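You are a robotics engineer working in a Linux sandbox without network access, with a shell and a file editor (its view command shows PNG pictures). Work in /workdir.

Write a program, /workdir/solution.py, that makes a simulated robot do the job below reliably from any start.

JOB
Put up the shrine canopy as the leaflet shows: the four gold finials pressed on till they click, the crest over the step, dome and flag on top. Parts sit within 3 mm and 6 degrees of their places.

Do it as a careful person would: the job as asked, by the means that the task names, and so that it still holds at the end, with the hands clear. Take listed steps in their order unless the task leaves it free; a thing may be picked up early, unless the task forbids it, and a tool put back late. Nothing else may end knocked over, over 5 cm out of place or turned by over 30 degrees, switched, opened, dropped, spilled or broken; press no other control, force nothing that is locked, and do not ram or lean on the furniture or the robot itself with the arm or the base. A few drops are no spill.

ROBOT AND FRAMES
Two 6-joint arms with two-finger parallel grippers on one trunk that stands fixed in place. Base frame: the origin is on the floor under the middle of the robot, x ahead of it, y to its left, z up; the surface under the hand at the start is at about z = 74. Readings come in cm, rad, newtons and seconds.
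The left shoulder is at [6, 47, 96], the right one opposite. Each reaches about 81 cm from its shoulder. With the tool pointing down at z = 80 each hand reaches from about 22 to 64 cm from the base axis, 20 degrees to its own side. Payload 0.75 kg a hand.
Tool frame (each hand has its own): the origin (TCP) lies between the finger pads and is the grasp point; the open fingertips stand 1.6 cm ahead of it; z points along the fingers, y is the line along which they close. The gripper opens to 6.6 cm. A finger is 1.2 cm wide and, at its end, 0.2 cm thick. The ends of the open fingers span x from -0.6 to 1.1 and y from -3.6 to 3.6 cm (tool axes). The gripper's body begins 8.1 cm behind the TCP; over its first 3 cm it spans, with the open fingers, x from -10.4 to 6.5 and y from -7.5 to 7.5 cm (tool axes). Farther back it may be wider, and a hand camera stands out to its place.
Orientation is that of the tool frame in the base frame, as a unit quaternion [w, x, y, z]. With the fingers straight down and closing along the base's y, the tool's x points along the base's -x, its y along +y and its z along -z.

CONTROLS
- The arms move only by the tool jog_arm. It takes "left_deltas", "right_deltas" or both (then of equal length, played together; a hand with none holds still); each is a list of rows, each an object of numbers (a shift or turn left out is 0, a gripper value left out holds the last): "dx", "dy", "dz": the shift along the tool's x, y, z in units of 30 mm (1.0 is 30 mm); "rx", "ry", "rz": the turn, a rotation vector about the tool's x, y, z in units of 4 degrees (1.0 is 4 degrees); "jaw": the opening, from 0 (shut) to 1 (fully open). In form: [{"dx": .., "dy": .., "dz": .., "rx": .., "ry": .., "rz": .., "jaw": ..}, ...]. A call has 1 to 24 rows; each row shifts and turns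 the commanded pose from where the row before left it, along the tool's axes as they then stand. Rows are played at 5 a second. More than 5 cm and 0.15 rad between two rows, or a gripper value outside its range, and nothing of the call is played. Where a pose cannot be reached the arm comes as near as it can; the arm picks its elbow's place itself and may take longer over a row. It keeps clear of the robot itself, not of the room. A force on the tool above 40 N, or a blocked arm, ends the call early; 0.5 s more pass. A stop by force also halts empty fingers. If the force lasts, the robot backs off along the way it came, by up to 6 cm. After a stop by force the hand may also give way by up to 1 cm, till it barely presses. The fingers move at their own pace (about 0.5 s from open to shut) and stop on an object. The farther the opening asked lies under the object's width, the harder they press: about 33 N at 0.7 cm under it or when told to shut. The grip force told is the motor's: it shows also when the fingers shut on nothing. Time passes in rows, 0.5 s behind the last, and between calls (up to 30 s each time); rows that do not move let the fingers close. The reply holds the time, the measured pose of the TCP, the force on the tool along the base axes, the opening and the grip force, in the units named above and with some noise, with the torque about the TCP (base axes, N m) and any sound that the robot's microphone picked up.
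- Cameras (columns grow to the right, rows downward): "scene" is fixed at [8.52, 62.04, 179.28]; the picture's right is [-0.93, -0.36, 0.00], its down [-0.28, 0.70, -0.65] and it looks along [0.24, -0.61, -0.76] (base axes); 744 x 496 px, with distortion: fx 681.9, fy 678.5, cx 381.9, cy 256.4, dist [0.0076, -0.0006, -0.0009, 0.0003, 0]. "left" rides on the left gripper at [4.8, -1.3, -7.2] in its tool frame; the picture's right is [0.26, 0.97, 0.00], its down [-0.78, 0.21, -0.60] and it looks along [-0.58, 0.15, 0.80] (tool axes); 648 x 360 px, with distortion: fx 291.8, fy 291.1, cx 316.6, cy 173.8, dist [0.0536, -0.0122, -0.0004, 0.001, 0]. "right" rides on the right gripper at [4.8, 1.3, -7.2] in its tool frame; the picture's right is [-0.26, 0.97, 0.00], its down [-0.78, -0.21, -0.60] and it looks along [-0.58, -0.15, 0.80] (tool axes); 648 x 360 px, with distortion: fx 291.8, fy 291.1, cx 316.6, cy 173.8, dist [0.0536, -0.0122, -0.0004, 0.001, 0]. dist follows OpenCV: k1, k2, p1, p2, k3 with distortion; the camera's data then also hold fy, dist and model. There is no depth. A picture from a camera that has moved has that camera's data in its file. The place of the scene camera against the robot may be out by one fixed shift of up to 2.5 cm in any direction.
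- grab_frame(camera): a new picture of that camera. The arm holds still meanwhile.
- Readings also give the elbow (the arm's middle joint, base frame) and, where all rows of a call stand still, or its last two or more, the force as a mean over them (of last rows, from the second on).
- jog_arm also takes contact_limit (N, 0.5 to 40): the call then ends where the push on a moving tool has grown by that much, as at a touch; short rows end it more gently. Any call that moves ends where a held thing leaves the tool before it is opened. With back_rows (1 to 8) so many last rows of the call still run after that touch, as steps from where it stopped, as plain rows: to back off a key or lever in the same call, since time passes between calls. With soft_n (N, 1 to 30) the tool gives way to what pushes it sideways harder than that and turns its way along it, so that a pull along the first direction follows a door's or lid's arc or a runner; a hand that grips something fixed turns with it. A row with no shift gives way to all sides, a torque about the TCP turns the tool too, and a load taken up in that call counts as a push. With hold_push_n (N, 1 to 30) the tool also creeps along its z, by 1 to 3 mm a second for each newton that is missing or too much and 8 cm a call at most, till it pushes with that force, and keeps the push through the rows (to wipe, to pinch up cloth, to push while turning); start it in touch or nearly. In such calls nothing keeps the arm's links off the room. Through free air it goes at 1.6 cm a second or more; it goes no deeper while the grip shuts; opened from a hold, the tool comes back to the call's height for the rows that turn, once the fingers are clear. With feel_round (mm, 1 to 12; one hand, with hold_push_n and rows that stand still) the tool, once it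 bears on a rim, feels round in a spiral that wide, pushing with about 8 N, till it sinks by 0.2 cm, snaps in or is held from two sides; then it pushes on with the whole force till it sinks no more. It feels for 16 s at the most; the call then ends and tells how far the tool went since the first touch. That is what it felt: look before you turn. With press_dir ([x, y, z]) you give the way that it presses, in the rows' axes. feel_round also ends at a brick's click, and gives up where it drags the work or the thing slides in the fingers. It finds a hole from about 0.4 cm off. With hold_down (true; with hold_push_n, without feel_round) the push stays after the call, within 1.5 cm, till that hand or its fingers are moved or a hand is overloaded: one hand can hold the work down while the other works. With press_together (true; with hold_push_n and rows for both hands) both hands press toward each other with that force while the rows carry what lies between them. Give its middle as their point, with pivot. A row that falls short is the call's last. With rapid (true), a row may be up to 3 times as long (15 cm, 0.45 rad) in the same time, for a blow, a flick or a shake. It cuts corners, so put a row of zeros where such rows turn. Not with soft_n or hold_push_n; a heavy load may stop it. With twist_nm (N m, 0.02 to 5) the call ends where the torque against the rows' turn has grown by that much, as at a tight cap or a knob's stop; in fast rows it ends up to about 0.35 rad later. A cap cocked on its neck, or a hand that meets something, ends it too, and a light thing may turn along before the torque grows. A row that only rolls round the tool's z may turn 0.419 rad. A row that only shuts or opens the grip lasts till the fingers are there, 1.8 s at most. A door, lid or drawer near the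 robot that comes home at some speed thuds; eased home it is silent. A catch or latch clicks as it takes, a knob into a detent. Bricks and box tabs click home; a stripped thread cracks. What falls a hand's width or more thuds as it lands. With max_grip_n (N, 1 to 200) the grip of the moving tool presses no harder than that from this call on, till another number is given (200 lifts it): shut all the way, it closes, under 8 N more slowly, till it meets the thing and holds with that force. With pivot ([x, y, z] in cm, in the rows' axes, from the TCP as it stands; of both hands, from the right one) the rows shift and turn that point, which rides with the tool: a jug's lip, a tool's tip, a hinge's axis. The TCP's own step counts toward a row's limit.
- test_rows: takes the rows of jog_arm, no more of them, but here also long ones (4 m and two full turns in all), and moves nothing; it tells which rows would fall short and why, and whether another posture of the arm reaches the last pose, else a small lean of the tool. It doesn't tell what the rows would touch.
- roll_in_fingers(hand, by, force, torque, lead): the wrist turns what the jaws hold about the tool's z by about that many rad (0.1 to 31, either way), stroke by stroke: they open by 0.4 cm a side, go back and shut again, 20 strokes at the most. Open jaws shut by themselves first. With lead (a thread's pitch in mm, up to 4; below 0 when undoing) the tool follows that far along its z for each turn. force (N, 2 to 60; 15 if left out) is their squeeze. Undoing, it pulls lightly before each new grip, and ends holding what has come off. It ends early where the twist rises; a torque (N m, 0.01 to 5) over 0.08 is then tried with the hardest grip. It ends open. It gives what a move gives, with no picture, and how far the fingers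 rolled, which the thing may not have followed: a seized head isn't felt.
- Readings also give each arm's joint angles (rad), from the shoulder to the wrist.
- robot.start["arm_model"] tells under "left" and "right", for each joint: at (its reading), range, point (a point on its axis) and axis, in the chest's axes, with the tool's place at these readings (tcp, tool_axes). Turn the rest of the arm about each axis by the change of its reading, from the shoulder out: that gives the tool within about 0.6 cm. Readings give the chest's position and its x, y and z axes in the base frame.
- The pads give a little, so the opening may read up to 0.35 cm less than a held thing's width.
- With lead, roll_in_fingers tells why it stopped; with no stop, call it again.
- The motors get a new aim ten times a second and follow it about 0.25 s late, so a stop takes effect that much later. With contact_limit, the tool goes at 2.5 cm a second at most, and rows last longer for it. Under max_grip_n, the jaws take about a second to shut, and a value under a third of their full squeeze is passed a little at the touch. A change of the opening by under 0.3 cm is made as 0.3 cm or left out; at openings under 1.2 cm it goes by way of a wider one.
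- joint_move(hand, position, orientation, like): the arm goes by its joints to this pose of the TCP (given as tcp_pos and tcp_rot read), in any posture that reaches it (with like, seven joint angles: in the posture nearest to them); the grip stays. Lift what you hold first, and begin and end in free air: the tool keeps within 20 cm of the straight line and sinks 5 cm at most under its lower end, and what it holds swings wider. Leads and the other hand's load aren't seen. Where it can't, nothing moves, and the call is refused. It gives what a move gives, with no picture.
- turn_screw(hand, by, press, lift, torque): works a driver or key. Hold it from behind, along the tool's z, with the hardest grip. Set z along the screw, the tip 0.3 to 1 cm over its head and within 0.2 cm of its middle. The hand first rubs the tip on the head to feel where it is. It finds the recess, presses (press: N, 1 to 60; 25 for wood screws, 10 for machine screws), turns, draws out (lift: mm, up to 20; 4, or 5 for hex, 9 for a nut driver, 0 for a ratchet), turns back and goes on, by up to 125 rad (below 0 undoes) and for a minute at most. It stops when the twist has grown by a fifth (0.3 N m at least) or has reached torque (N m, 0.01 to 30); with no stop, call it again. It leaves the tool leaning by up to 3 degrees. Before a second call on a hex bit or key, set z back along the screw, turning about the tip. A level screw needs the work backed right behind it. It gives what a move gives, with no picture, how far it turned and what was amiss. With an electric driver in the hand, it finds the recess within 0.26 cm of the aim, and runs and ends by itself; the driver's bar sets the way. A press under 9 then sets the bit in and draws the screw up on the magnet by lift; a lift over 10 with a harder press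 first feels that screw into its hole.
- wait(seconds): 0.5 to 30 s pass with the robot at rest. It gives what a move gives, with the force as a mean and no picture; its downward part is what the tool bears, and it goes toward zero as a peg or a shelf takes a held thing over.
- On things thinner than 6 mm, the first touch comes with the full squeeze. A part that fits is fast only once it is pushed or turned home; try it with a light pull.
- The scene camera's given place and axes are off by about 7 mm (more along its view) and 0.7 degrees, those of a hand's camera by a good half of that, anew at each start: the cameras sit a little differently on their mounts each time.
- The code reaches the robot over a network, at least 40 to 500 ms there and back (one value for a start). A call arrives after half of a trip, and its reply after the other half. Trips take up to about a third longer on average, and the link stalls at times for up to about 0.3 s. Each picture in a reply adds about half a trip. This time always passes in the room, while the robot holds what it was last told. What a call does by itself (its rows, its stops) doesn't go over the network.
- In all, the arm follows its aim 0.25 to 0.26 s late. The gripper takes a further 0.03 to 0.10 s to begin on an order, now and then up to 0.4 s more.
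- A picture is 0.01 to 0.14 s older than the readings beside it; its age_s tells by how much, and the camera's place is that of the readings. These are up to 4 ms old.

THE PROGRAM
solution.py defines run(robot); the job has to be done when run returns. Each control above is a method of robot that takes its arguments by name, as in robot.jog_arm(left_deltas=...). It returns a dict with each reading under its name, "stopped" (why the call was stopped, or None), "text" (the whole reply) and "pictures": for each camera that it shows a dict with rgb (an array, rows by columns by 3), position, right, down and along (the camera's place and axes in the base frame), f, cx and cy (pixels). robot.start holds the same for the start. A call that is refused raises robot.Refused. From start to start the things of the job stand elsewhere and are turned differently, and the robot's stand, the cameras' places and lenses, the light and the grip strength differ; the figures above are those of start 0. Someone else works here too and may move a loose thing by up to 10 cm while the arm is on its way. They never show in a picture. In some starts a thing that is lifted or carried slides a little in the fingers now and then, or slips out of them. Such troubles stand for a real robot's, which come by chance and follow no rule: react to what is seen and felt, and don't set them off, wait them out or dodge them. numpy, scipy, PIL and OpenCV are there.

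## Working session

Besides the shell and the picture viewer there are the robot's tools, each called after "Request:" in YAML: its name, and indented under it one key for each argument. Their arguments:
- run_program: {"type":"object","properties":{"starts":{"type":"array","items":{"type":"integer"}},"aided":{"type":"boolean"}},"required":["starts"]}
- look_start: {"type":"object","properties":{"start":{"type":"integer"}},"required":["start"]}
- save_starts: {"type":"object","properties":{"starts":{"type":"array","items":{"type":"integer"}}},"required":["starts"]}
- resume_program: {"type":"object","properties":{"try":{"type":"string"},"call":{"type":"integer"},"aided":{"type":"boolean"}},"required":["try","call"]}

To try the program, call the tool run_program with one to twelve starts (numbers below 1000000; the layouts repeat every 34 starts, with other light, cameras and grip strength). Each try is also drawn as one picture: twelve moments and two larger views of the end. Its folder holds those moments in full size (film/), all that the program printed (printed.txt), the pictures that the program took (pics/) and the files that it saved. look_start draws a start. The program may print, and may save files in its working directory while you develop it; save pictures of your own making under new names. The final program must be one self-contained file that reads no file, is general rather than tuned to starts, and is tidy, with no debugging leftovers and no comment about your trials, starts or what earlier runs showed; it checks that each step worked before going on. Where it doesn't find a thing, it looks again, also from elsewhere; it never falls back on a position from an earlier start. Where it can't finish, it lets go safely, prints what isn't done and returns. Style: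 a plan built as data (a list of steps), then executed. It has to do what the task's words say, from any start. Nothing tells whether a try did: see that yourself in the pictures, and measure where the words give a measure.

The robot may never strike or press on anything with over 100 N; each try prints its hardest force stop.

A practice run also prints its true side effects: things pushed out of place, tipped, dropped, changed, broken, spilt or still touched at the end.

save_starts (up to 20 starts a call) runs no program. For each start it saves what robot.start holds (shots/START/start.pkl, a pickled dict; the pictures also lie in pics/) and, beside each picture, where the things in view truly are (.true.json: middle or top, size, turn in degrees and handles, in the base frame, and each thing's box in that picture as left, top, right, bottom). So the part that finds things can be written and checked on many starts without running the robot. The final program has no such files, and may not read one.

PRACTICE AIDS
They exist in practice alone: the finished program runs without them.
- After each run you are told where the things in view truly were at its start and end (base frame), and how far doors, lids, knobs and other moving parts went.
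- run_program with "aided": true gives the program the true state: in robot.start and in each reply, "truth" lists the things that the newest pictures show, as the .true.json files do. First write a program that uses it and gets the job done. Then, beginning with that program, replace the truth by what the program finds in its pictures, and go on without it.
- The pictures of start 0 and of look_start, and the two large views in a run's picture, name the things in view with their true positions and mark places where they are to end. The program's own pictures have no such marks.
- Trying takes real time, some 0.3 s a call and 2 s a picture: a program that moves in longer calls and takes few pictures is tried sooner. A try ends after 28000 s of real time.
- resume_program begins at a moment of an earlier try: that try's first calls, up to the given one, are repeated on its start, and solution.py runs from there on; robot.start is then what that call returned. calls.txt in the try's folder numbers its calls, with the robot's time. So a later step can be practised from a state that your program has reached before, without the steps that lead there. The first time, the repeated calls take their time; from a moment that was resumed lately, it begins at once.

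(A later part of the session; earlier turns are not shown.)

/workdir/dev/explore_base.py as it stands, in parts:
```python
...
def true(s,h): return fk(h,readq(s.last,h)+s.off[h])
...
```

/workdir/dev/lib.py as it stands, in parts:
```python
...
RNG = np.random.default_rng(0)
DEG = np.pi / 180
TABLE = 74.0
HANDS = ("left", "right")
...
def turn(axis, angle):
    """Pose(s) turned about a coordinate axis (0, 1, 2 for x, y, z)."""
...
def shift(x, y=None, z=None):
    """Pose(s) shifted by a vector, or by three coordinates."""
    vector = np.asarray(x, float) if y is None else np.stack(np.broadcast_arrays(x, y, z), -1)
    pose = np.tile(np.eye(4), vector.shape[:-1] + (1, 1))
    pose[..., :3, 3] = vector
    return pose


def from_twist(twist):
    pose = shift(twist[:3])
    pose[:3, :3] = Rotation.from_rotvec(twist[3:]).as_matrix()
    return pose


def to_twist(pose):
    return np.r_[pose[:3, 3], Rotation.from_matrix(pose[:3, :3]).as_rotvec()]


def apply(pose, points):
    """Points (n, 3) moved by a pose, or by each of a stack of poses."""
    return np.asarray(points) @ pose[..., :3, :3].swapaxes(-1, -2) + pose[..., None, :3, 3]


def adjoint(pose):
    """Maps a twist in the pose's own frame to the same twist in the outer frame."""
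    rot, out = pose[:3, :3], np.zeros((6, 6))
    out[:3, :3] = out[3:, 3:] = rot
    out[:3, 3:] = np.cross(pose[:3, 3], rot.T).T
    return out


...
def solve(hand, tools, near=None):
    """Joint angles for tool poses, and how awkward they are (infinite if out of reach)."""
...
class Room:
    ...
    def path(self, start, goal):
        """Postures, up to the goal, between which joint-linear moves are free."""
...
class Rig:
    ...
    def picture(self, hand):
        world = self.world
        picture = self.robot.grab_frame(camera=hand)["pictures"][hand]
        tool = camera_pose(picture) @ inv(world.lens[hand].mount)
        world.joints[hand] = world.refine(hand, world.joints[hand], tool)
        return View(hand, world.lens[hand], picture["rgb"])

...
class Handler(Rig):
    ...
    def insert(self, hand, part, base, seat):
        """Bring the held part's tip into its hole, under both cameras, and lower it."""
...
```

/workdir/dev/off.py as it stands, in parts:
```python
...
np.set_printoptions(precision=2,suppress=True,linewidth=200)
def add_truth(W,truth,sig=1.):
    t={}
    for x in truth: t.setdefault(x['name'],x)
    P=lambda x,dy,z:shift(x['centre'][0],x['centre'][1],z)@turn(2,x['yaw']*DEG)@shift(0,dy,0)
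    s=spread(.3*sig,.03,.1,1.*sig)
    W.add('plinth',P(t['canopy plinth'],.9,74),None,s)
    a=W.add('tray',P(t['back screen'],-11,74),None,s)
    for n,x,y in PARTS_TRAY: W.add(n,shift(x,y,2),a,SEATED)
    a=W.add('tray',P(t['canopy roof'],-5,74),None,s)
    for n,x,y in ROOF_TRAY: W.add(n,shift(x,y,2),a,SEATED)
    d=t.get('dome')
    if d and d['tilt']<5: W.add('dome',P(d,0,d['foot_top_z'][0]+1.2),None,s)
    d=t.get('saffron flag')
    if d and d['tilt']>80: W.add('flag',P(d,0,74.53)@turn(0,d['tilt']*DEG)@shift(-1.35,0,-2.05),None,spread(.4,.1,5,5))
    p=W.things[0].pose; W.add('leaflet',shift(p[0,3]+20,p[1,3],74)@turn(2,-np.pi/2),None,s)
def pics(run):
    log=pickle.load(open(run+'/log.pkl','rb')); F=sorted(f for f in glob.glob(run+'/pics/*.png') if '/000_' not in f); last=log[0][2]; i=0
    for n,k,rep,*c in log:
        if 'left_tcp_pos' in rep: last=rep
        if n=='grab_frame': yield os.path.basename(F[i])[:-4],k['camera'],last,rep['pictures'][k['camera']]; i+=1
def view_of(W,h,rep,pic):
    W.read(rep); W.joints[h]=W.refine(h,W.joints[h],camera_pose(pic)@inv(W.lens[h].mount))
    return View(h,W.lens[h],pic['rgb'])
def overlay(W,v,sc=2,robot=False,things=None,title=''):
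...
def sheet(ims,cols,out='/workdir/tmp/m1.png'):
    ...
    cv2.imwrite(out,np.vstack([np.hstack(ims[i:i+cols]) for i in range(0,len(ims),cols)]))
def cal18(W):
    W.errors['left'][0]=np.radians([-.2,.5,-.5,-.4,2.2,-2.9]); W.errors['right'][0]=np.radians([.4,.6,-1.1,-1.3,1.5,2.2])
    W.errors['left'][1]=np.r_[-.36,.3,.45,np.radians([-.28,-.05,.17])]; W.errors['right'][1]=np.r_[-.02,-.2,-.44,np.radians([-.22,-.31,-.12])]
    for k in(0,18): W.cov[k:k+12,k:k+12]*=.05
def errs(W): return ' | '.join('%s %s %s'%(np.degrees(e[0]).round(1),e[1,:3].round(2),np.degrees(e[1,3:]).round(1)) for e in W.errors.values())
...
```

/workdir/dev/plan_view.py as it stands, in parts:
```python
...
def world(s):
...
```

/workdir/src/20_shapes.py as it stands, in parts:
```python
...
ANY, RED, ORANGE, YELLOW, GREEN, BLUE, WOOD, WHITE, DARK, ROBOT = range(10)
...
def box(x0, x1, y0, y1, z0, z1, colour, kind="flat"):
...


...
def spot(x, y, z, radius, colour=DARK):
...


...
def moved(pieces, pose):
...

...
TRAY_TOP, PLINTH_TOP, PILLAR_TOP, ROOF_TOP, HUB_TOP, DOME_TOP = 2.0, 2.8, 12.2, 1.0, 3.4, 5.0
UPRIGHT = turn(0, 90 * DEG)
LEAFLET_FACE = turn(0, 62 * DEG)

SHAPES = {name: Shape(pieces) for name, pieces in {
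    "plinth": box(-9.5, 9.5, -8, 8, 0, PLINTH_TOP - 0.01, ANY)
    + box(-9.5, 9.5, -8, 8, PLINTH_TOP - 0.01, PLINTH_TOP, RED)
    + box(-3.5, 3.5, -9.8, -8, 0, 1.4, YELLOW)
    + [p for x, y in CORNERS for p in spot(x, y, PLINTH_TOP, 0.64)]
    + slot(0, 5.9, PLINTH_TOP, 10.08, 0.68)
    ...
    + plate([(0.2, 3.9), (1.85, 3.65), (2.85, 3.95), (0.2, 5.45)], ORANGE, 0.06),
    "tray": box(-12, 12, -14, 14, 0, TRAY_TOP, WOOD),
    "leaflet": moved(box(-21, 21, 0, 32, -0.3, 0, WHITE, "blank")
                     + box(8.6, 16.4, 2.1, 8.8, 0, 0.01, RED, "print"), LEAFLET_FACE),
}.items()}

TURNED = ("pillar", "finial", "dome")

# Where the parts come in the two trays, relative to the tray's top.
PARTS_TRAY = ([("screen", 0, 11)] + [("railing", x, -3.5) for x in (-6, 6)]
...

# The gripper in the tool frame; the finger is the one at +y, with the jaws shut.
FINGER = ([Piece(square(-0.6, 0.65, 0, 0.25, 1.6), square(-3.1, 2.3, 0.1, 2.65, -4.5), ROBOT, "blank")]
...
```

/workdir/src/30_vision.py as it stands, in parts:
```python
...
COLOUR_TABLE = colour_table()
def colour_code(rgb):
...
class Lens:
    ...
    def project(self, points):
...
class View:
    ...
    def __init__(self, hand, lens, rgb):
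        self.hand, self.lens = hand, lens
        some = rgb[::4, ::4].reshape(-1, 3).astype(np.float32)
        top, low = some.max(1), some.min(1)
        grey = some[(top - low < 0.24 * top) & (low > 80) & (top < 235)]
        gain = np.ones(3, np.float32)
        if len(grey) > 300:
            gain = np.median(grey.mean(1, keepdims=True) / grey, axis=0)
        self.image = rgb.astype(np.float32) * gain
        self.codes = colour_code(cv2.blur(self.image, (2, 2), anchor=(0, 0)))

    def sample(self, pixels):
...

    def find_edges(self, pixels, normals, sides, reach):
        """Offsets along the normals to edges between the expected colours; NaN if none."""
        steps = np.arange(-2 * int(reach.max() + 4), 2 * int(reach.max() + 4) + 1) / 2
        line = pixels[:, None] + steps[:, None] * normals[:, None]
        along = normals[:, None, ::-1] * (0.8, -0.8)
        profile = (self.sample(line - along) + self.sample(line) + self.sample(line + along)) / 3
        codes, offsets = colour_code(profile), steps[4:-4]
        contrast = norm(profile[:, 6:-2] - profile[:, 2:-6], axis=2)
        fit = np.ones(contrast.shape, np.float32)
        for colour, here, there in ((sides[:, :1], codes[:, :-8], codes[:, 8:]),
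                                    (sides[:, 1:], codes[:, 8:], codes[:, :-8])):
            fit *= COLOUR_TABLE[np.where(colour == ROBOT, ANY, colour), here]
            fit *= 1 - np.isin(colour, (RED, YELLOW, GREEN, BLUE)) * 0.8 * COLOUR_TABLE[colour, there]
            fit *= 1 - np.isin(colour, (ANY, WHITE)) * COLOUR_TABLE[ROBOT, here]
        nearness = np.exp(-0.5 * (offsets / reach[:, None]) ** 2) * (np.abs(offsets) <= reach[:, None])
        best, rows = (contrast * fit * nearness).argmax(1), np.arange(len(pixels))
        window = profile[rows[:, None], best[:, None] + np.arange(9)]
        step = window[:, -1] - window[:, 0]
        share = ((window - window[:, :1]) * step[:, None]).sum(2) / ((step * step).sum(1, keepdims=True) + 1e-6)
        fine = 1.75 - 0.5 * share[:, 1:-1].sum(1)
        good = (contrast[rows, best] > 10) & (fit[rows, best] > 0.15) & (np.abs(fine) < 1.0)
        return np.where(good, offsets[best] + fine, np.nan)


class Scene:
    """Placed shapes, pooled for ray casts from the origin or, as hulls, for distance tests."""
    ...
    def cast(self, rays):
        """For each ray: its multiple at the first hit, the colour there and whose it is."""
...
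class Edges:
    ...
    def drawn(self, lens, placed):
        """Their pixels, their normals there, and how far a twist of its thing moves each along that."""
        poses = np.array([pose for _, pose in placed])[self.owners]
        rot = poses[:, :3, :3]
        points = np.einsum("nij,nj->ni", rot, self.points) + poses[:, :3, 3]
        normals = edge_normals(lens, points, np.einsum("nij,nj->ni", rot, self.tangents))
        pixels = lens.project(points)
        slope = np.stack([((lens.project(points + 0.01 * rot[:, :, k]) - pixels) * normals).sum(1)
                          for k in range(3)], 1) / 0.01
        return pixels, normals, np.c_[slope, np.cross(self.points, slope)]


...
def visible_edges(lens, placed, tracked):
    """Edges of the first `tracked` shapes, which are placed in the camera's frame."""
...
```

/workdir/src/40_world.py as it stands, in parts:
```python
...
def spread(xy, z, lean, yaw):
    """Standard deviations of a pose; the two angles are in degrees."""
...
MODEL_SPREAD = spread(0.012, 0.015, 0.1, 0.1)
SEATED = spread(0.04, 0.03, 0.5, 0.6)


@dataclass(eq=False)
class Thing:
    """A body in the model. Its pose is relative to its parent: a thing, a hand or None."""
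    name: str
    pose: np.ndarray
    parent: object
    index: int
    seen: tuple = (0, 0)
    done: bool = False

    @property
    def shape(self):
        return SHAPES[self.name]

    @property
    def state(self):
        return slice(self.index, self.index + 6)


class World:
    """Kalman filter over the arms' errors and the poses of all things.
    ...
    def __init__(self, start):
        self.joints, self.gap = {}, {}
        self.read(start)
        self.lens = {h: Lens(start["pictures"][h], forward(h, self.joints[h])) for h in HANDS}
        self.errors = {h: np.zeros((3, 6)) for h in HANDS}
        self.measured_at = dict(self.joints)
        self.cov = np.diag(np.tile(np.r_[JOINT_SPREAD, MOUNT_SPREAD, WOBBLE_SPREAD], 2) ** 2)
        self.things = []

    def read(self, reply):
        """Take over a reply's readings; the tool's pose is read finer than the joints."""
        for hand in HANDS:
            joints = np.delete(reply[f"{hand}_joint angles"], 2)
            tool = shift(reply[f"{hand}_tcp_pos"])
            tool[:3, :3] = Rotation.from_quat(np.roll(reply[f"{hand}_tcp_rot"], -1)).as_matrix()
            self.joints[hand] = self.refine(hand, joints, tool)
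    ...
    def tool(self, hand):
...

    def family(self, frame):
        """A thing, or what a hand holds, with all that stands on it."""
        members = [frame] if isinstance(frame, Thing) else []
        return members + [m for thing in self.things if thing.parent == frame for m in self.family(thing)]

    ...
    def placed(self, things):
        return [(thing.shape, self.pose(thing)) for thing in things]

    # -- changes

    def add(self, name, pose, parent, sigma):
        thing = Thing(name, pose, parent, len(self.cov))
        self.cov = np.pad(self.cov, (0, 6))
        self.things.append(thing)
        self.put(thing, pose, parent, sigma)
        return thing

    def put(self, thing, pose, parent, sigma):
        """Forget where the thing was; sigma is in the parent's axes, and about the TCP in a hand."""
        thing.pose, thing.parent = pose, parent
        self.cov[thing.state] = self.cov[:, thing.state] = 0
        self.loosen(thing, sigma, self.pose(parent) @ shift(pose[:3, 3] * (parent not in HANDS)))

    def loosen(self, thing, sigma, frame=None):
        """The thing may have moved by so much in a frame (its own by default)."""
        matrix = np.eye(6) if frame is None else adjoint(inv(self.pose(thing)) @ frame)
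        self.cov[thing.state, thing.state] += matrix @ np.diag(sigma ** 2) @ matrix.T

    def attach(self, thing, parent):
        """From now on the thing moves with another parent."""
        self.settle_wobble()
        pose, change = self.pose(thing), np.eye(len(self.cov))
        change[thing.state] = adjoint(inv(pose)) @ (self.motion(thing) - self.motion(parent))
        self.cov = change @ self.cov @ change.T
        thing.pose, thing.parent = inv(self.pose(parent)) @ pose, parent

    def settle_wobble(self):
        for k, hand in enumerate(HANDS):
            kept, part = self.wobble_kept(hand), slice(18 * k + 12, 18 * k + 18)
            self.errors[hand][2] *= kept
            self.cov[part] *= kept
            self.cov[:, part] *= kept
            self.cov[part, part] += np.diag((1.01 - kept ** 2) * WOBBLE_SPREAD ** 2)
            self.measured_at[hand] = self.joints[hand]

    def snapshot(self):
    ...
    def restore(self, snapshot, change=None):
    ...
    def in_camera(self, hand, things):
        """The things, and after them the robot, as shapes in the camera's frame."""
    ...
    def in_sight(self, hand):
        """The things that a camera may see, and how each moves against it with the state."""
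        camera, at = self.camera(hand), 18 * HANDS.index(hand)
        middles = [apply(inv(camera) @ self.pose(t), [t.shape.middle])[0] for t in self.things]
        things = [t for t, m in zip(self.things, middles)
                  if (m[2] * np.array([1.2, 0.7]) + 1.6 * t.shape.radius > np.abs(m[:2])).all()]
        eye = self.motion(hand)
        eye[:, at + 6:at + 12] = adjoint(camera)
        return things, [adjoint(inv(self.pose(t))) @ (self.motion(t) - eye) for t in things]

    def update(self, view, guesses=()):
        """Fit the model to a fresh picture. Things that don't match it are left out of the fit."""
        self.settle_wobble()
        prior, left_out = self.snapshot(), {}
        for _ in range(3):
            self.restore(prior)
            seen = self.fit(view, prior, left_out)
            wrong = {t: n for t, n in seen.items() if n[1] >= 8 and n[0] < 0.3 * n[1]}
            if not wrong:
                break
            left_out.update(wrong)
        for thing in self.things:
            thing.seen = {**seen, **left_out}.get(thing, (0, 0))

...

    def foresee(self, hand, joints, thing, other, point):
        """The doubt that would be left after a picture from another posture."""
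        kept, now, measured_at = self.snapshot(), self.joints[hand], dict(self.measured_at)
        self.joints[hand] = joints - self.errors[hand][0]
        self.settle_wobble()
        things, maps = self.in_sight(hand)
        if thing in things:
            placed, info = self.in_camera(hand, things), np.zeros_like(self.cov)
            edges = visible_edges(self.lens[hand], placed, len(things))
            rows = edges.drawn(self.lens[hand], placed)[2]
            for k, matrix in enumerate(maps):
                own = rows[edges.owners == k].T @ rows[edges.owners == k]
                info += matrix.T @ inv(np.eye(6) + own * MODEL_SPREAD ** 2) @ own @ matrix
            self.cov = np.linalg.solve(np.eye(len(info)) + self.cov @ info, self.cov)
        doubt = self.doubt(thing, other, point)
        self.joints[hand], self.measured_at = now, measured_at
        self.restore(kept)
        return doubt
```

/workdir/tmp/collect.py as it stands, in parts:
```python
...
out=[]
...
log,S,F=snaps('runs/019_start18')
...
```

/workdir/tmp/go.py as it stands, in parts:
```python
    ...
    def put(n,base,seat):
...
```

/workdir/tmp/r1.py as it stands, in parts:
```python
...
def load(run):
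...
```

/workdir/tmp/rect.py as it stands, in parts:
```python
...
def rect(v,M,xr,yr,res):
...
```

```bash
cd /workdir
python3 - <<'EOF'
s=open('src/20_shapes.py').read()
a=s.index('    "tray": box'); b=s.index('}.items()}')
s=s[:a]+'''    "parts tray": box(-12, 12, -14, 14, 0, TRAY_TOP, WOOD),
    "roof tray": box(-12, 12, -14, 14, 0, TRAY_TOP, WOOD)
    + spot(*TRAY_HOLES["dome"], TRAY_TOP, 0.84) + spot(*TRAY_HOLES["flag"], TRAY_TOP, 0.29),
    "leaflet": moved(box(-60, 60, 0, 34, -8, 0, ANY, "blank"), turn(0, 62 * DEG)),
'''+s[b:]
s=s.replace('LEAFLET_FACE = turn(0, 62 * DEG)\n','TRAY_HOLES = {"dome": (-8, -9.5), "flag": (-2, -9.5)}\n')
a=s.index('# Where the parts come'); b=s.index('# The gripper in the tool')
s=s[:a]+'''# The things that stand loose on the table, and where the other parts come in the two trays.
KIT = {
    "parts tray": [("screen", 0, 11)] + [("railing", x, -3.5) for x in (-6, 6)]
    + [(name, x, y) for name, y in (("pillar", 4), ("finial", -10.5)) for x in (-8.4, -2.8, 2.8, 8.4)],
    "roof tray": [("roof", 0, 5), ("crest", 6.6, -9.5)],
    "plinth": [], "dome": [], "flag": [],
}
BOARDS = ("parts tray", "roof tray", "plinth")

'''+s[b:]
open('src/20_shapes.py','w').write(s)

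s=open('src/30_vision.py').read()
s=s.replace('''        self.codes = colour_code(cv2.blur(self.image, (2, 2), anchor=(0, 0)))
''','''        half = cv2.resize(self.image, None, fx=0.5, fy=0.5, interpolation=cv2.INTER_AREA)
        self.colours = COLOUR_TABLE.T[colour_code(half)]
        self.colours[..., WHITE] *= half.max(2) / 255
        self.colours[..., DARK] = 1 - half.max(2) / 255
        self.colours[..., ROBOT] = 0
        self.blurred = cache(lambda blur: cv2.GaussianBlur(self.colours, (0, 0), blur / 2))
''')
s=s.replace('''    def find_edges(self''','''    def search(self, pixels, normals, sides, moves, count):
        """Seek the draw of unit normals, each moving the edge points, that suits their colours best."""
        _, sizes, ways = np.linalg.svd(moves.reshape(2 * len(moves), -1), full_matrices=False)
        sizes, ways = sizes[:8] / np.sqrt(len(moves)) + 1e-6, ways[:8]
        moves, best, reach = moves @ ways.T, np.zeros(len(ways)), sizes[0]
        while True:
            blur = 7.0 if reach > 16 else 3.5 if reach > 5 else 1.8
            draws = best + np.vstack([0 * best, RNG.normal(size=(count, len(best))) * np.minimum(1, reach / sizes)])
            places, score = pixels + np.tensordot(draws, moves, (1, 2)), 0
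            for sign in (-1, 1):
                cells = np.clip(places + sign * blur * normals, 0, self.lens.size - 1).astype(np.int32) // 2
                at = (cells[..., 1] * self.colours.shape[1] + cells[..., 0]) * len(COLOUR_TABLE)
                score += sign * (self.blurred(blur).take(at + sides[:, 1]) - self.blurred(blur).take(at + sides[:, 0])).mean(1)
            pick = (score - 0.003 * (draws ** 2).sum(1)).argmax()
            best, reach = draws[pick], reach / 2
            if reach < 1.5:
                return best @ ways, score[pick]

    def find_edges(self''')
s=s.replace('''        """Their pixels, their normals there, and how far a twist of its thing moves each along that."""''','''        """Their pixels, their normals there, and how a twist of its thing moves each."""''')
s=s.replace('''        slope = np.stack([((lens.project(points + 0.01 * rot[:, :, k]) - pixels) * normals).sum(1)
                          for k in range(3)], 1) / 0.01
        return pixels, normals, np.c_[slope, np.cross(self.points, slope)]
''','''        slope = np.stack([lens.project(points + 0.01 * rot[:, :, k]) - pixels for k in range(3)], 2) / 0.01
        return pixels, normals, np.dstack([slope, np.cross(self.points[:, None], slope)])
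''')
open('src/30_vision.py','w').write(s)

s=open('src/40_world.py').read()
s=s.replace('''SEATED = spread(0.04, 0.03, 0.5, 0.6)
''','''SEATED = spread(0.04, 0.03, 0.5, 0.6)
PUSHED = spread(1.5, 0.01, 0.01, 6)
SLID = np.array([0.5, 0.05, 0.6, 2 * DEG, 9 * DEG, 2 * DEG])
NOWHERE = shift(0, 0, -1000)
''')
s=s.replace('''    @property
    def state(self):
        return slice(self.index, self.index + 6)
''','''    @property
    def state(self):
        return slice(self.index, self.index + 6)

    @property
    def lost(self):
        return self.parent.lost if isinstance(self.parent, Thing) else self.pose[2, 3] < -500
''')
s=s.replace('''        self.things = []

''','''        self.things = []
        for name, parts in KIT.items():
            holder = self.add(name, NOWHERE, None)
            for part, x, y in parts:
                self.add(part, shift(x, y, TRAY_TOP), holder)
        self.add("leaflet", shift(52, 0, TABLE) @ turn(2, -90 * DEG), None)

''')
s=s.replace('''    def add(self, name, pose, parent, sigma):''','''    def add(self, name, pose, parent):''').replace('''        self.put(thing, pose, parent, sigma)
        return thing
''','''        self.put(thing, pose, parent, SEATED)
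        return thing

    def lose(self, thing):
        self.put(thing, NOWHERE, None, SEATED)
''')
s=s.replace('''    def family(self, frame):''','''    def named(self, name):
        return next(thing for thing in self.things if thing.name == name)

    def family(self, frame):''')
s=s.replace('for thing in things]\n\n    # -- changes','for thing in things if not thing.lost]\n\n    # -- changes')
s=s.replace('''                  if (m[2] * np.array([1.2, 0.7]) + 1.6 * t.shape.radius > np.abs(m[:2])).all()]''','''                  if not t.lost and (m[2] * np.array([1.2, 0.7]) + 1.6 * t.shape.radius > np.abs(m[:2])).all()]''')
a=s.index('    def update(self'); b=s.index('    def foresee')
s=s[:a]+'''    def update(self, view):
        """Fit the model to a fresh picture. What has moved on the table or in a hand is sought nearby."""
        self.settle_wobble()
        prior = self.snapshot()
        seen = self.fit_most(view)
        for thing in self.things:
            matched, expected = self.tally(seen, thing)
            if not isinstance(thing.parent, Thing) and expected >= 12 and matched < 0.65 * expected:
                fitted = self.snapshot()
                self.restore(prior)
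                self.loosen(thing, *((PUSHED,) if thing.parent is None else (SLID, self.tool(thing.parent))),
                            level=thing.parent is None)
                loose, again = self.snapshot(), self.fit_most(view)
                better, of = self.tally(again, thing)
                if better > max(matched + 0.2 * expected, 0.6 * of, 14):
                    prior, seen = loose, again
                else:
                    self.restore(fitted)
        for thing in self.things:
            thing.seen = seen.get(thing, (0, 0))

    def tally(self, seen, thing):
        return np.sum([seen.get(member, (0, 0)) for member in self.family(thing)], 0)

    def fit_most(self, view):
        """Fit, leaving out what doesn't match; returns (edge points matched, expected) for each thing."""
        prior, left_out = self.snapshot(), {}
        for _ in range(3):
            self.restore(prior)
            seen = self.fit(view, prior, left_out)
            wrong = {t: n for t, n in seen.items() if n[1] >= 8 and n[0] < 0.3 * n[1]}
            if not wrong:
                break
            left_out.update(wrong)
        return {**seen, **left_out}

    def align(self, view, things, maps, left_out):
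        """A first change of the state, by colours alone, where edges may be far from their places."""
        placed = self.in_camera(view.hand, things)
        edges = visible_edges(view.lens, placed, len(things))
        pixels, normals, moves = edges.drawn(view.lens, placed)
        values, vectors = np.linalg.eigh(self.cov)
        root = vectors * np.sqrt(np.abs(values))
        moves = moves @ (np.array(maps) @ root)[edges.owners]
        counted = np.array([thing not in left_out for thing in things])[edges.owners]
        unsure = np.nonzero(counted & (norm(moves, axis=(1, 2)) > 3))[0]
        if len(unsure) < 10:
            return np.zeros(len(root))
        some = unsure[::1 + len(unsure) // 250]
        return root @ view.search(pixels[some], normals[some], edges.sides[some], moves[some], 700)[0]

    def fit(self, view, prior, left_out):
        """Iterated Kalman update from the edges in a picture."""
        lens, cov = view.lens, prior[2]
        things, maps = self.in_sight(view.hand)
        if not things:
            return {}
        change, seen, drawn, limit = self.align(view, things, maps, left_out), {}, None, 9.0
        self.restore(prior, change)
        while True:
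            placed = self.in_camera(view.hand, things)
            where = lens.project(apply(np.array([pose for _, pose in placed]), [(0, 0, 0), (0, 0, 5), (4, 0, 0)]))
            if drawn is None or np.abs(where - drawn)[:len(things)].max() > 2.5:
                edges, drawn = visible_edges(lens, placed, len(things)), where
            if not len(edges.owners):
                return seen
            pixels, normals, moves = edges.drawn(lens, placed)
            rows = np.einsum("ni,nij->nj", normals, moves)
            doubts = np.array([m @ cov @ m.T for m in maps])[edges.owners]
            reach = np.minimum(2 + 2.5 * np.sqrt(np.abs(np.einsum("ni,nij,nj->n", rows, doubts, rows))), limit)
            offsets = view.find_edges(pixels, normals, edges.sides, reach)
            found, offsets = np.isfinite(offsets), np.nan_to_num(offsets)
            groups = [(k, np.nonzero(edges.owners == k)[0]) for k, t in enumerate(things) if t not in left_out]
            misses, before = offsets.copy(), change
            for scale in (2.0, 4.0, 5.0):
                weights = found / (np.maximum(0.5, reach / scale) ** 2 + misses ** 2)
                info, pull = np.zeros_like(cov), np.zeros(len(cov))
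                for k, mine in groups:
                    own = rows[mine].T * weights[mine] @ rows[mine]
                    soften = maps[k].T @ inv(np.eye(6) + own * MODEL_SPREAD ** 2)
                    info += soften @ own @ maps[k]
                    pull += soften @ (rows[mine].T @ (weights * offsets)[mine] + own @ maps[k] @ before)
                after = np.linalg.solve(np.eye(len(cov)) + cov @ info, cov)
                change = after @ pull
                steps = np.array([m @ (change - before) for m in maps])
                misses = offsets - (rows * steps[edges.owners]).sum(1)
            self.restore(prior, change)
            self.cov = (after + after.T) / 2
            seen = {things[k]: (int((found & (np.abs(misses) < 1.2))[mine].sum()), len(mine)) for k, mine in groups}
            if limit <= 2.5:
                return seen
            limit = max(2.5, 0.62 * reach.max())

'''+s[b:]
s=s.replace('''                self.loosen(thing, *((PUSHED,) if thing.parent is None else (SLID, self.tool(thing.parent))),
                            level=thing.parent is None)
''','''                self.loosen(thing, SLID if thing.parent else PUSHED)
''')
s=s.replace('''        """Forget where the thing was; sigma is in the parent's axes, and about the TCP in a hand."""
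        thing.pose, thing.parent = pose, parent
        self.cov[thing.state] = self.cov[:, thing.state] = 0
        self.loosen(thing, sigma, self.pose(parent) @ shift(pose[:3, 3] * (parent not in HANDS)))

    def loosen(self, thing, sigma, frame=None):
        """The thing may have moved by so much in a frame (its own by default)."""
        matrix = np.eye(6) if frame is None else adjoint(inv(self.pose(thing)) @ frame)
''','''        """Give the thing a new pose, and forget the old one."""
        thing.pose, thing.parent = pose, parent
        self.cov[thing.state] = self.cov[:, thing.state] = 0
        self.loosen(thing, sigma)

    def loosen(self, thing, sigma):
        """The thing may have moved by so much in its parent's axes; in a hand, about the TCP."""
        matrix = adjoint(inv(thing.pose) @ shift(thing.pose[:3, 3] * (thing.parent not in HANDS)))
''')
s=s.replace('''            rows = edges.drawn(self.lens[hand], placed)[2]
''','''            rows = np.einsum("ni,nij->nj", *edges.drawn(self.lens[hand], placed)[1:])
''')
# attach is not needed
a=s.index('    def attach(self'); b=s.index('    def settle_wobble')
s=s[:a]+s[b:]
open('src/40_world.py','w').write(s)
EOF
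cat > src/45_finding.py <<'EOF'
# ---------------------------------------------------------------- finding things

# The colour by which a thing is first spotted, and the tilts (degrees) at which it can rest.
KEY_COLOUR = {"parts tray": WOOD, "roof tray": WOOD, "plinth": RED, "roof": RED, "screen": BLUE, "railing": WHITE,
              "crest": YELLOW, "pillar": GREEN, "finial": YELLOW, "dome": YELLOW, "flag": ORANGE}
TILTS = {"screen": (90, -90), "railing": (90, 0), "crest": (90, -90, 0), "pillar": (90, 0), "finial": (90, 0),
         "dome": (0, 123), "flag": (96, -96, 0)}


def resting_poses(name):
    """Ways to rest on a surface, with the key colour over the origin; and the height of that colour."""
    shape = SHAPES[name]
    for tilt in TILTS.get(name, (0,)):
        pose = turn(0, tilt * DEG)
        middle = apply(pose, shape.balls[shape.colours == KEY_COLOUR[name], :3])
        middle = middle[middle[:, 2] > middle[:, 2].mean() - 0.5].mean(0)
        lowest = apply(pose, shape.corners)[:, 2].min()
        step = 360 if name in TURNED and tilt == 0 else 20
        yield turn(2, np.arange(0, 360, step) * DEG) @ shift(-middle[0], -middle[1], -lowest) @ pose, middle[2] - lowest


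def seeds(world, view, thing, height):
    """Places on the table or a board with much of the thing's key colour that nothing else explains."""
    key, camera = KEY_COLOUR[thing.name], world.camera(view.hand)
    fit = np.maximum(view.colours[..., key], view.colours[..., YELLOW] * (key == ORANGE))
    cells = np.argwhere(fit > 0.5)
    cells = cells[RNG.permutation(len(cells))[:6000]]
    rays = view.lens.rays(2.0 * cells[:, ::-1] + 0.5)
    things = [t for t in world.things if not t.lost]
    depth, colour, owner = Scene(world.in_camera(view.hand, things)).cast(rays)
    rays = rays @ camera[:3, :3].T
    on_board = np.isin(owner, [k for k, t in enumerate(things) if t.name in BOARDS + ("roof",)])
    unexplained = (view.colours[cells[:, 0], cells[:, 1], colour] < 0.5) | (colour == WOOD) & (fit[tuple(cells.T)] > 0.9) & (key != WOOD)
    free = (owner < 0) | (owner == things.index(world.named("leaflet"))) | on_board & unexplained
    floor = np.where(on_board, camera[2, 3] + np.where(on_board, depth, 0) * rays[:, 2], TABLE)
    depth = (floor + height - camera[2, 3]) / np.minimum(rays[:, 2], -1e-3)
    points = np.c_[camera[:2, 3] + depth[:, None] * rays[:, :2], floor]
    points = points[free & (depth < 75) & (np.abs(points[:, :2] - (48, -10)) < (33, 75)).all(1)][:700]
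    apart = norm(points[:, None] - points, axis=2) / (0.8 * thing.shape.radius)
    left = np.ones(len(points), bool)
    for _ in range(4):
        if left.sum() < 5:
            return
        near = left & (apart[(np.exp(-apart ** 2) @ left * left).argmax()] < 1)
        left &= ~near
        yield np.r_[points[near, :2].mean(0), np.median(points[near, 2])]


def locate(world, view, thing):
    """Try to find a lost thing, with all that stands on it, in a picture that is already fitted."""
    family, back = world.family(thing), inv(world.camera(view.hand))
    members = [(t.shape, inv(thing.pose) @ world.pose(t)) for t in family]
    others = world.in_camera(view.hand, [t for t in world.things if t.name != "leaflet"])
    board, guesses = thing.name in BOARDS, []
    sigma = spread(0.25 * thing.shape.radius, 0.02 if board else 0.4, 0.05 if board else 5, 8)
    for poses, height in resting_poses(thing.name):
        for seed, rest in product(seeds(world, view, thing, height), poses):
            pose = shift(seed) @ rest
            placed = [(shape, back @ pose @ own) for shape, own in members]
            edges = visible_edges(view.lens, placed + others, len(placed))
            if len(edges.owners) >= 20:
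                pixels, normals, moves = edges.drawn(view.lens, placed)
                about = adjoint(inv(pose) @ shift(seed + (0, 0, height))) * sigma
                moves = moves @ np.array([adjoint(inv(own)) @ about for _, own in members])[edges.owners]
                some = slice(None, None, 1 + len(pixels) // 120)
                draw, score = view.search(pixels[some], normals[some], edges.sides[some], moves[some], 120)
                guesses.append((score * len(pixels) ** 0.5, pose @ from_twist(about @ draw)))
    before, best, most = world.snapshot(), None, 0
    for _, pose in sorted(guesses, key=lambda guess: -guess[0])[:4]:
        world.put(thing, pose, None, sigma + spread(1.0 * board, 0, 0, 0))
        seen = world.fit(view, world.snapshot(), [t for t in world.things if t not in family])
        matched, expected = world.tally(seen, thing)
        worth = matched - 1.2 * (expected - matched)
        if worth > max(most, 50 if board else 12):
            best, most = world.snapshot(), worth
        world.restore(before)
    if best:
        world.restore(best)
    return most
EOF
dev/build.sh dev/spy.py tmp/go.py
cat > tmp/f1.py <<'EOF'
import sys; sys.path.insert(0,'/workdir/dev')
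from off import *
import json
def truth_of(s):
    T=json.load(open(glob.glob(f'shots/{s}/pics/*scene.true.json')[0])); return T if isinstance(T,list) else T['things']
for s in map(int,sys.argv[1:]):
    run='runs/006_start%d'%s; st=pickle.load(open(run+'/log.pkl','rb'))[0][2]; W=World(st); W.lose(W.named('leaflet')); W.named('leaflet').pose=shift(75,0,74)@turn(2,-np.pi/2)
    T=World(st); add_truth(T,truth_of(s))
    for i,(name,h,rep,pic) in enumerate(l for l in pics(run) if l[1] in HANDS):
        if i>=16: break
        t0=time.time(); v=view_of(W,h,rep,pic); W.update(v); t1=time.time(); out=[]
        for n in KIT:
            t=W.named(n)
            if t.lost and (n in BOARDS or not any(W.named(b).lost for b in BOARDS)):
                out.append((n,round(locate(W,v,t))))
        e=[(n[:5],to_twist(inv(T.named(n).pose)@W.named(n).pose)[[0,1,2,5]]*(1,1,1,57),W.named(n).seen) for n in KIT if not W.named(n).lost]
        print(name,'%.1f %.1f'%(t1-t0,time.time()-t1),out,' '.join('%s%s%s'%(n,x.round(1),sn) for n,x,sn in e))
    print(errs(W))
EOF
python3 - <<'EOF'
new='''def add_truth(W,truth,sig=1.):
    t={}
    for x in truth: t.setdefault(x['name'],x)
    P=lambda x,dy,z:shift(x['centre'][0],x['centre'][1],z)@turn(2,x['yaw']*DEG)@shift(0,dy,0)
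    s=spread(.3*sig,.03,.1,1.*sig); put=lambda n,p,s=s:W.put(W.named(n),p,None,s)
    put('plinth',P(t['canopy plinth'],.9,74)); put('parts tray',P(t['back screen'],-11,74)); put('roof tray',P(t['canopy roof'],-5,74))
    d=t.get('dome')
    if d and d['tilt']<5: put('dome',P(d,0,d['foot_top_z'][0]+1.2))
    d=t.get('saffron flag')
    if d and d['tilt']>80: put('flag',P(d,0,d['centre'][2]+.08)@turn(0,d['tilt']*DEG)@shift(-1.35,0,-2.05),spread(.4,.1,5,5))
    W.named('leaflet').pose=shift(W.named('parts tray').pose[0,3]+18,0,74)@turn(2,-np.pi/2)
'''
for f,end in(('dev/off.py','def pics('),('dev/spy.py','def cal18(')):
    s=open(f).read(); a=s.index('def add_truth'); b=s.index(end); open(f,'w').write(s[:a]+new+s[b:])
EOF
export OMP_NUM_THREADS=1; python3 tmp/f1.py 30 2>&1 | cut -c1-260
```

```text
005_right 0.0 2.9 [('parts tray', 0), ('roof tray', 100), ('plinth', 78)] roof [-1.4  1.4 -0.   4.6](0, 0) plint[-1.6 -1.1  0.   4.1](0, 0)
008_right 0.2 1.7 [('parts tray', 0)] roof [-1.6  1.2 -0.   3.7](4, 24) plint[-1.8 -0.8  0.   3.1](190, 320)
010_right 0.1 1.7 [('parts tray', 0)] roof [-1.6  1.2 -0.   3.6](5, 24) plint[-1.8 -0.7  0.   3. ](206, 307)
012_right 0.0 3.2 [('parts tray', 276), ('dome', 0), ('flag', 0)] parts[-2.  -1.7  0.   3.1](0, 0) roof [-1.5  1.2 -0.   3.2](0, 0) plint[-1.7 -0.6  0.   2.6](204, 300)
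015_right 0.2 1.6 [('dome', 0), ('flag', 0)] parts[-1.9 -1.4  0.   2.5](38, 41) roof [-1.5  0.8 -0.   2.5](18, 18) plint[-1.6 -0.6 -0.   2. ](167, 313)
017_right 0.2 1.4 [('dome', 0), ('flag', 0)] parts[-1.9 -1.4  0.   2.6](38, 41) roof [-1.5  0.8  0.   2.5](20, 20) plint[-1.6 -0.6 -0.   2. ](158, 307)
019_right 0.1 1.5 [('dome', 0), ('flag', 0)] parts[-1.9 -1.4  0.   2.5](49, 51) roof [-1.5  0.7  0.   2.4](14, 14) plint[-1.5 -0.6 -0.   1.9](177, 234)
022_right 0.1 1.4 [('dome', 0), ('flag', 0)] parts[-1.8 -1.5  0.   2.6](38, 44) roof [-1.4  0.6  0.   2.5](13, 13) plint[-1.5 -0.7 -0.   2. ](261, 268)
024_right 0.1 1.3 [('dome', 0), ('flag', 0)] parts[-1.8 -1.5  0.   2.5](48, 52) roof [-1.4  0.5  0.   2.4](4, 4) plint[-1.5 -0.8 -0.   1.9](267, 268)
026_right 0.2 1.4 [('dome', 0), ('flag', 0)] parts[-1.8 -1.5  0.   2.4](40, 42) roof [-1.3  0.6  0.   2.7](5, 15) plint[-1.4 -0.8 -0.   1.8](216, 283)
029_right 0.1 1.5 [('dome', 0), ('flag', 0)] parts[-1.8 -1.5  0.   2.4](31, 32) roof [-1.3  0.5  0.   2.3](5, 23) plint[-1.4 -0.8 -0.   1.8](236, 310)
031_right 0.1 1.7 [('dome', 0), ('flag', 0)] parts[-1.7 -1.5  0.   2.3](21, 21) roof [-1.3  0.4  0.   2.1](21, 21) plint[-1.3 -0.8 -0.   1.7](220, 250)
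033_right 0.2 1.8 [('dome', 0), ('flag', 0)] parts[-1.8 -1.5  0.   2.3](33, 36) roof [-1.3  0.4  0.   2.1](30, 32) plint[-1.3 -0.8 -0.   1.7](184, 300)
036_right 0.1 1.8 [('dome', 0), ('flag', 0)] parts[-1.7 -1.5  0.   2.3](16, 16) roof [-1.3  0.4  0.   2.1](28, 28) plint[-1.3 -0.8 -0.   1.7](222, 317)
038_right 0.1 1.9 [('dome', 0), ('flag', 0)] parts[-1.7 -1.5  0.   2.2](65, 68) roof [-1.2  0.3  0.   1.9](27, 27) plint[-1.2 -0.9 -0.   1.6](211, 279)
041_right 0.2 1.4 [('dome', 0), ('flag', 0)] parts[-1.7 -1.5  0.   2. ](71, 77) roof [-1.2  0.1  0.   1.8](0, 0) plint[-1.2 -0.9 -0.   1.4](144, 252)
[0. 0. 0. 0. 0. 0.] [0. 0. 0.] [0. 0. 0.] | [ 1.   0.5 -0.4  0.8 -0.5  5. ] [-0.07  0.08 -0.58] [ 0.1 -0.1  0.1]
```

```bash
cd /workdir; cat > tmp/f2.py <<'EOF'
import sys; sys.path.insert(0,'/workdir/dev')
from off import *
s=int(sys.argv[1]); show=list(map(int,sys.argv[2:])); ims=[]
run='runs/006_start%d'%s; st=pickle.load(open(run+'/log.pkl','rb'))[0][2]; W=World(st); W.named('leaflet').pose=shift(75,0,74)@turn(2,-np.pi/2)
for i,(name,h,rep,pic) in enumerate(l for l in pics(run) if l[1] in HANDS):
    if i>max(show): break
    v=view_of(W,h,rep,pic); W.update(v)
    for n in BOARDS:
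        if W.named(n).lost: locate(W,v,W.named(n))
    if i in show: ims.append(overlay(W,v,sc=1.5,things=[t for t in W.things if not t.lost],title=name))
sheet(ims,2)
EOF
export OMP_NUM_THREADS=1; python3 tmp/f2.py 30 0 4 12 15
```

```text
(no output)
```

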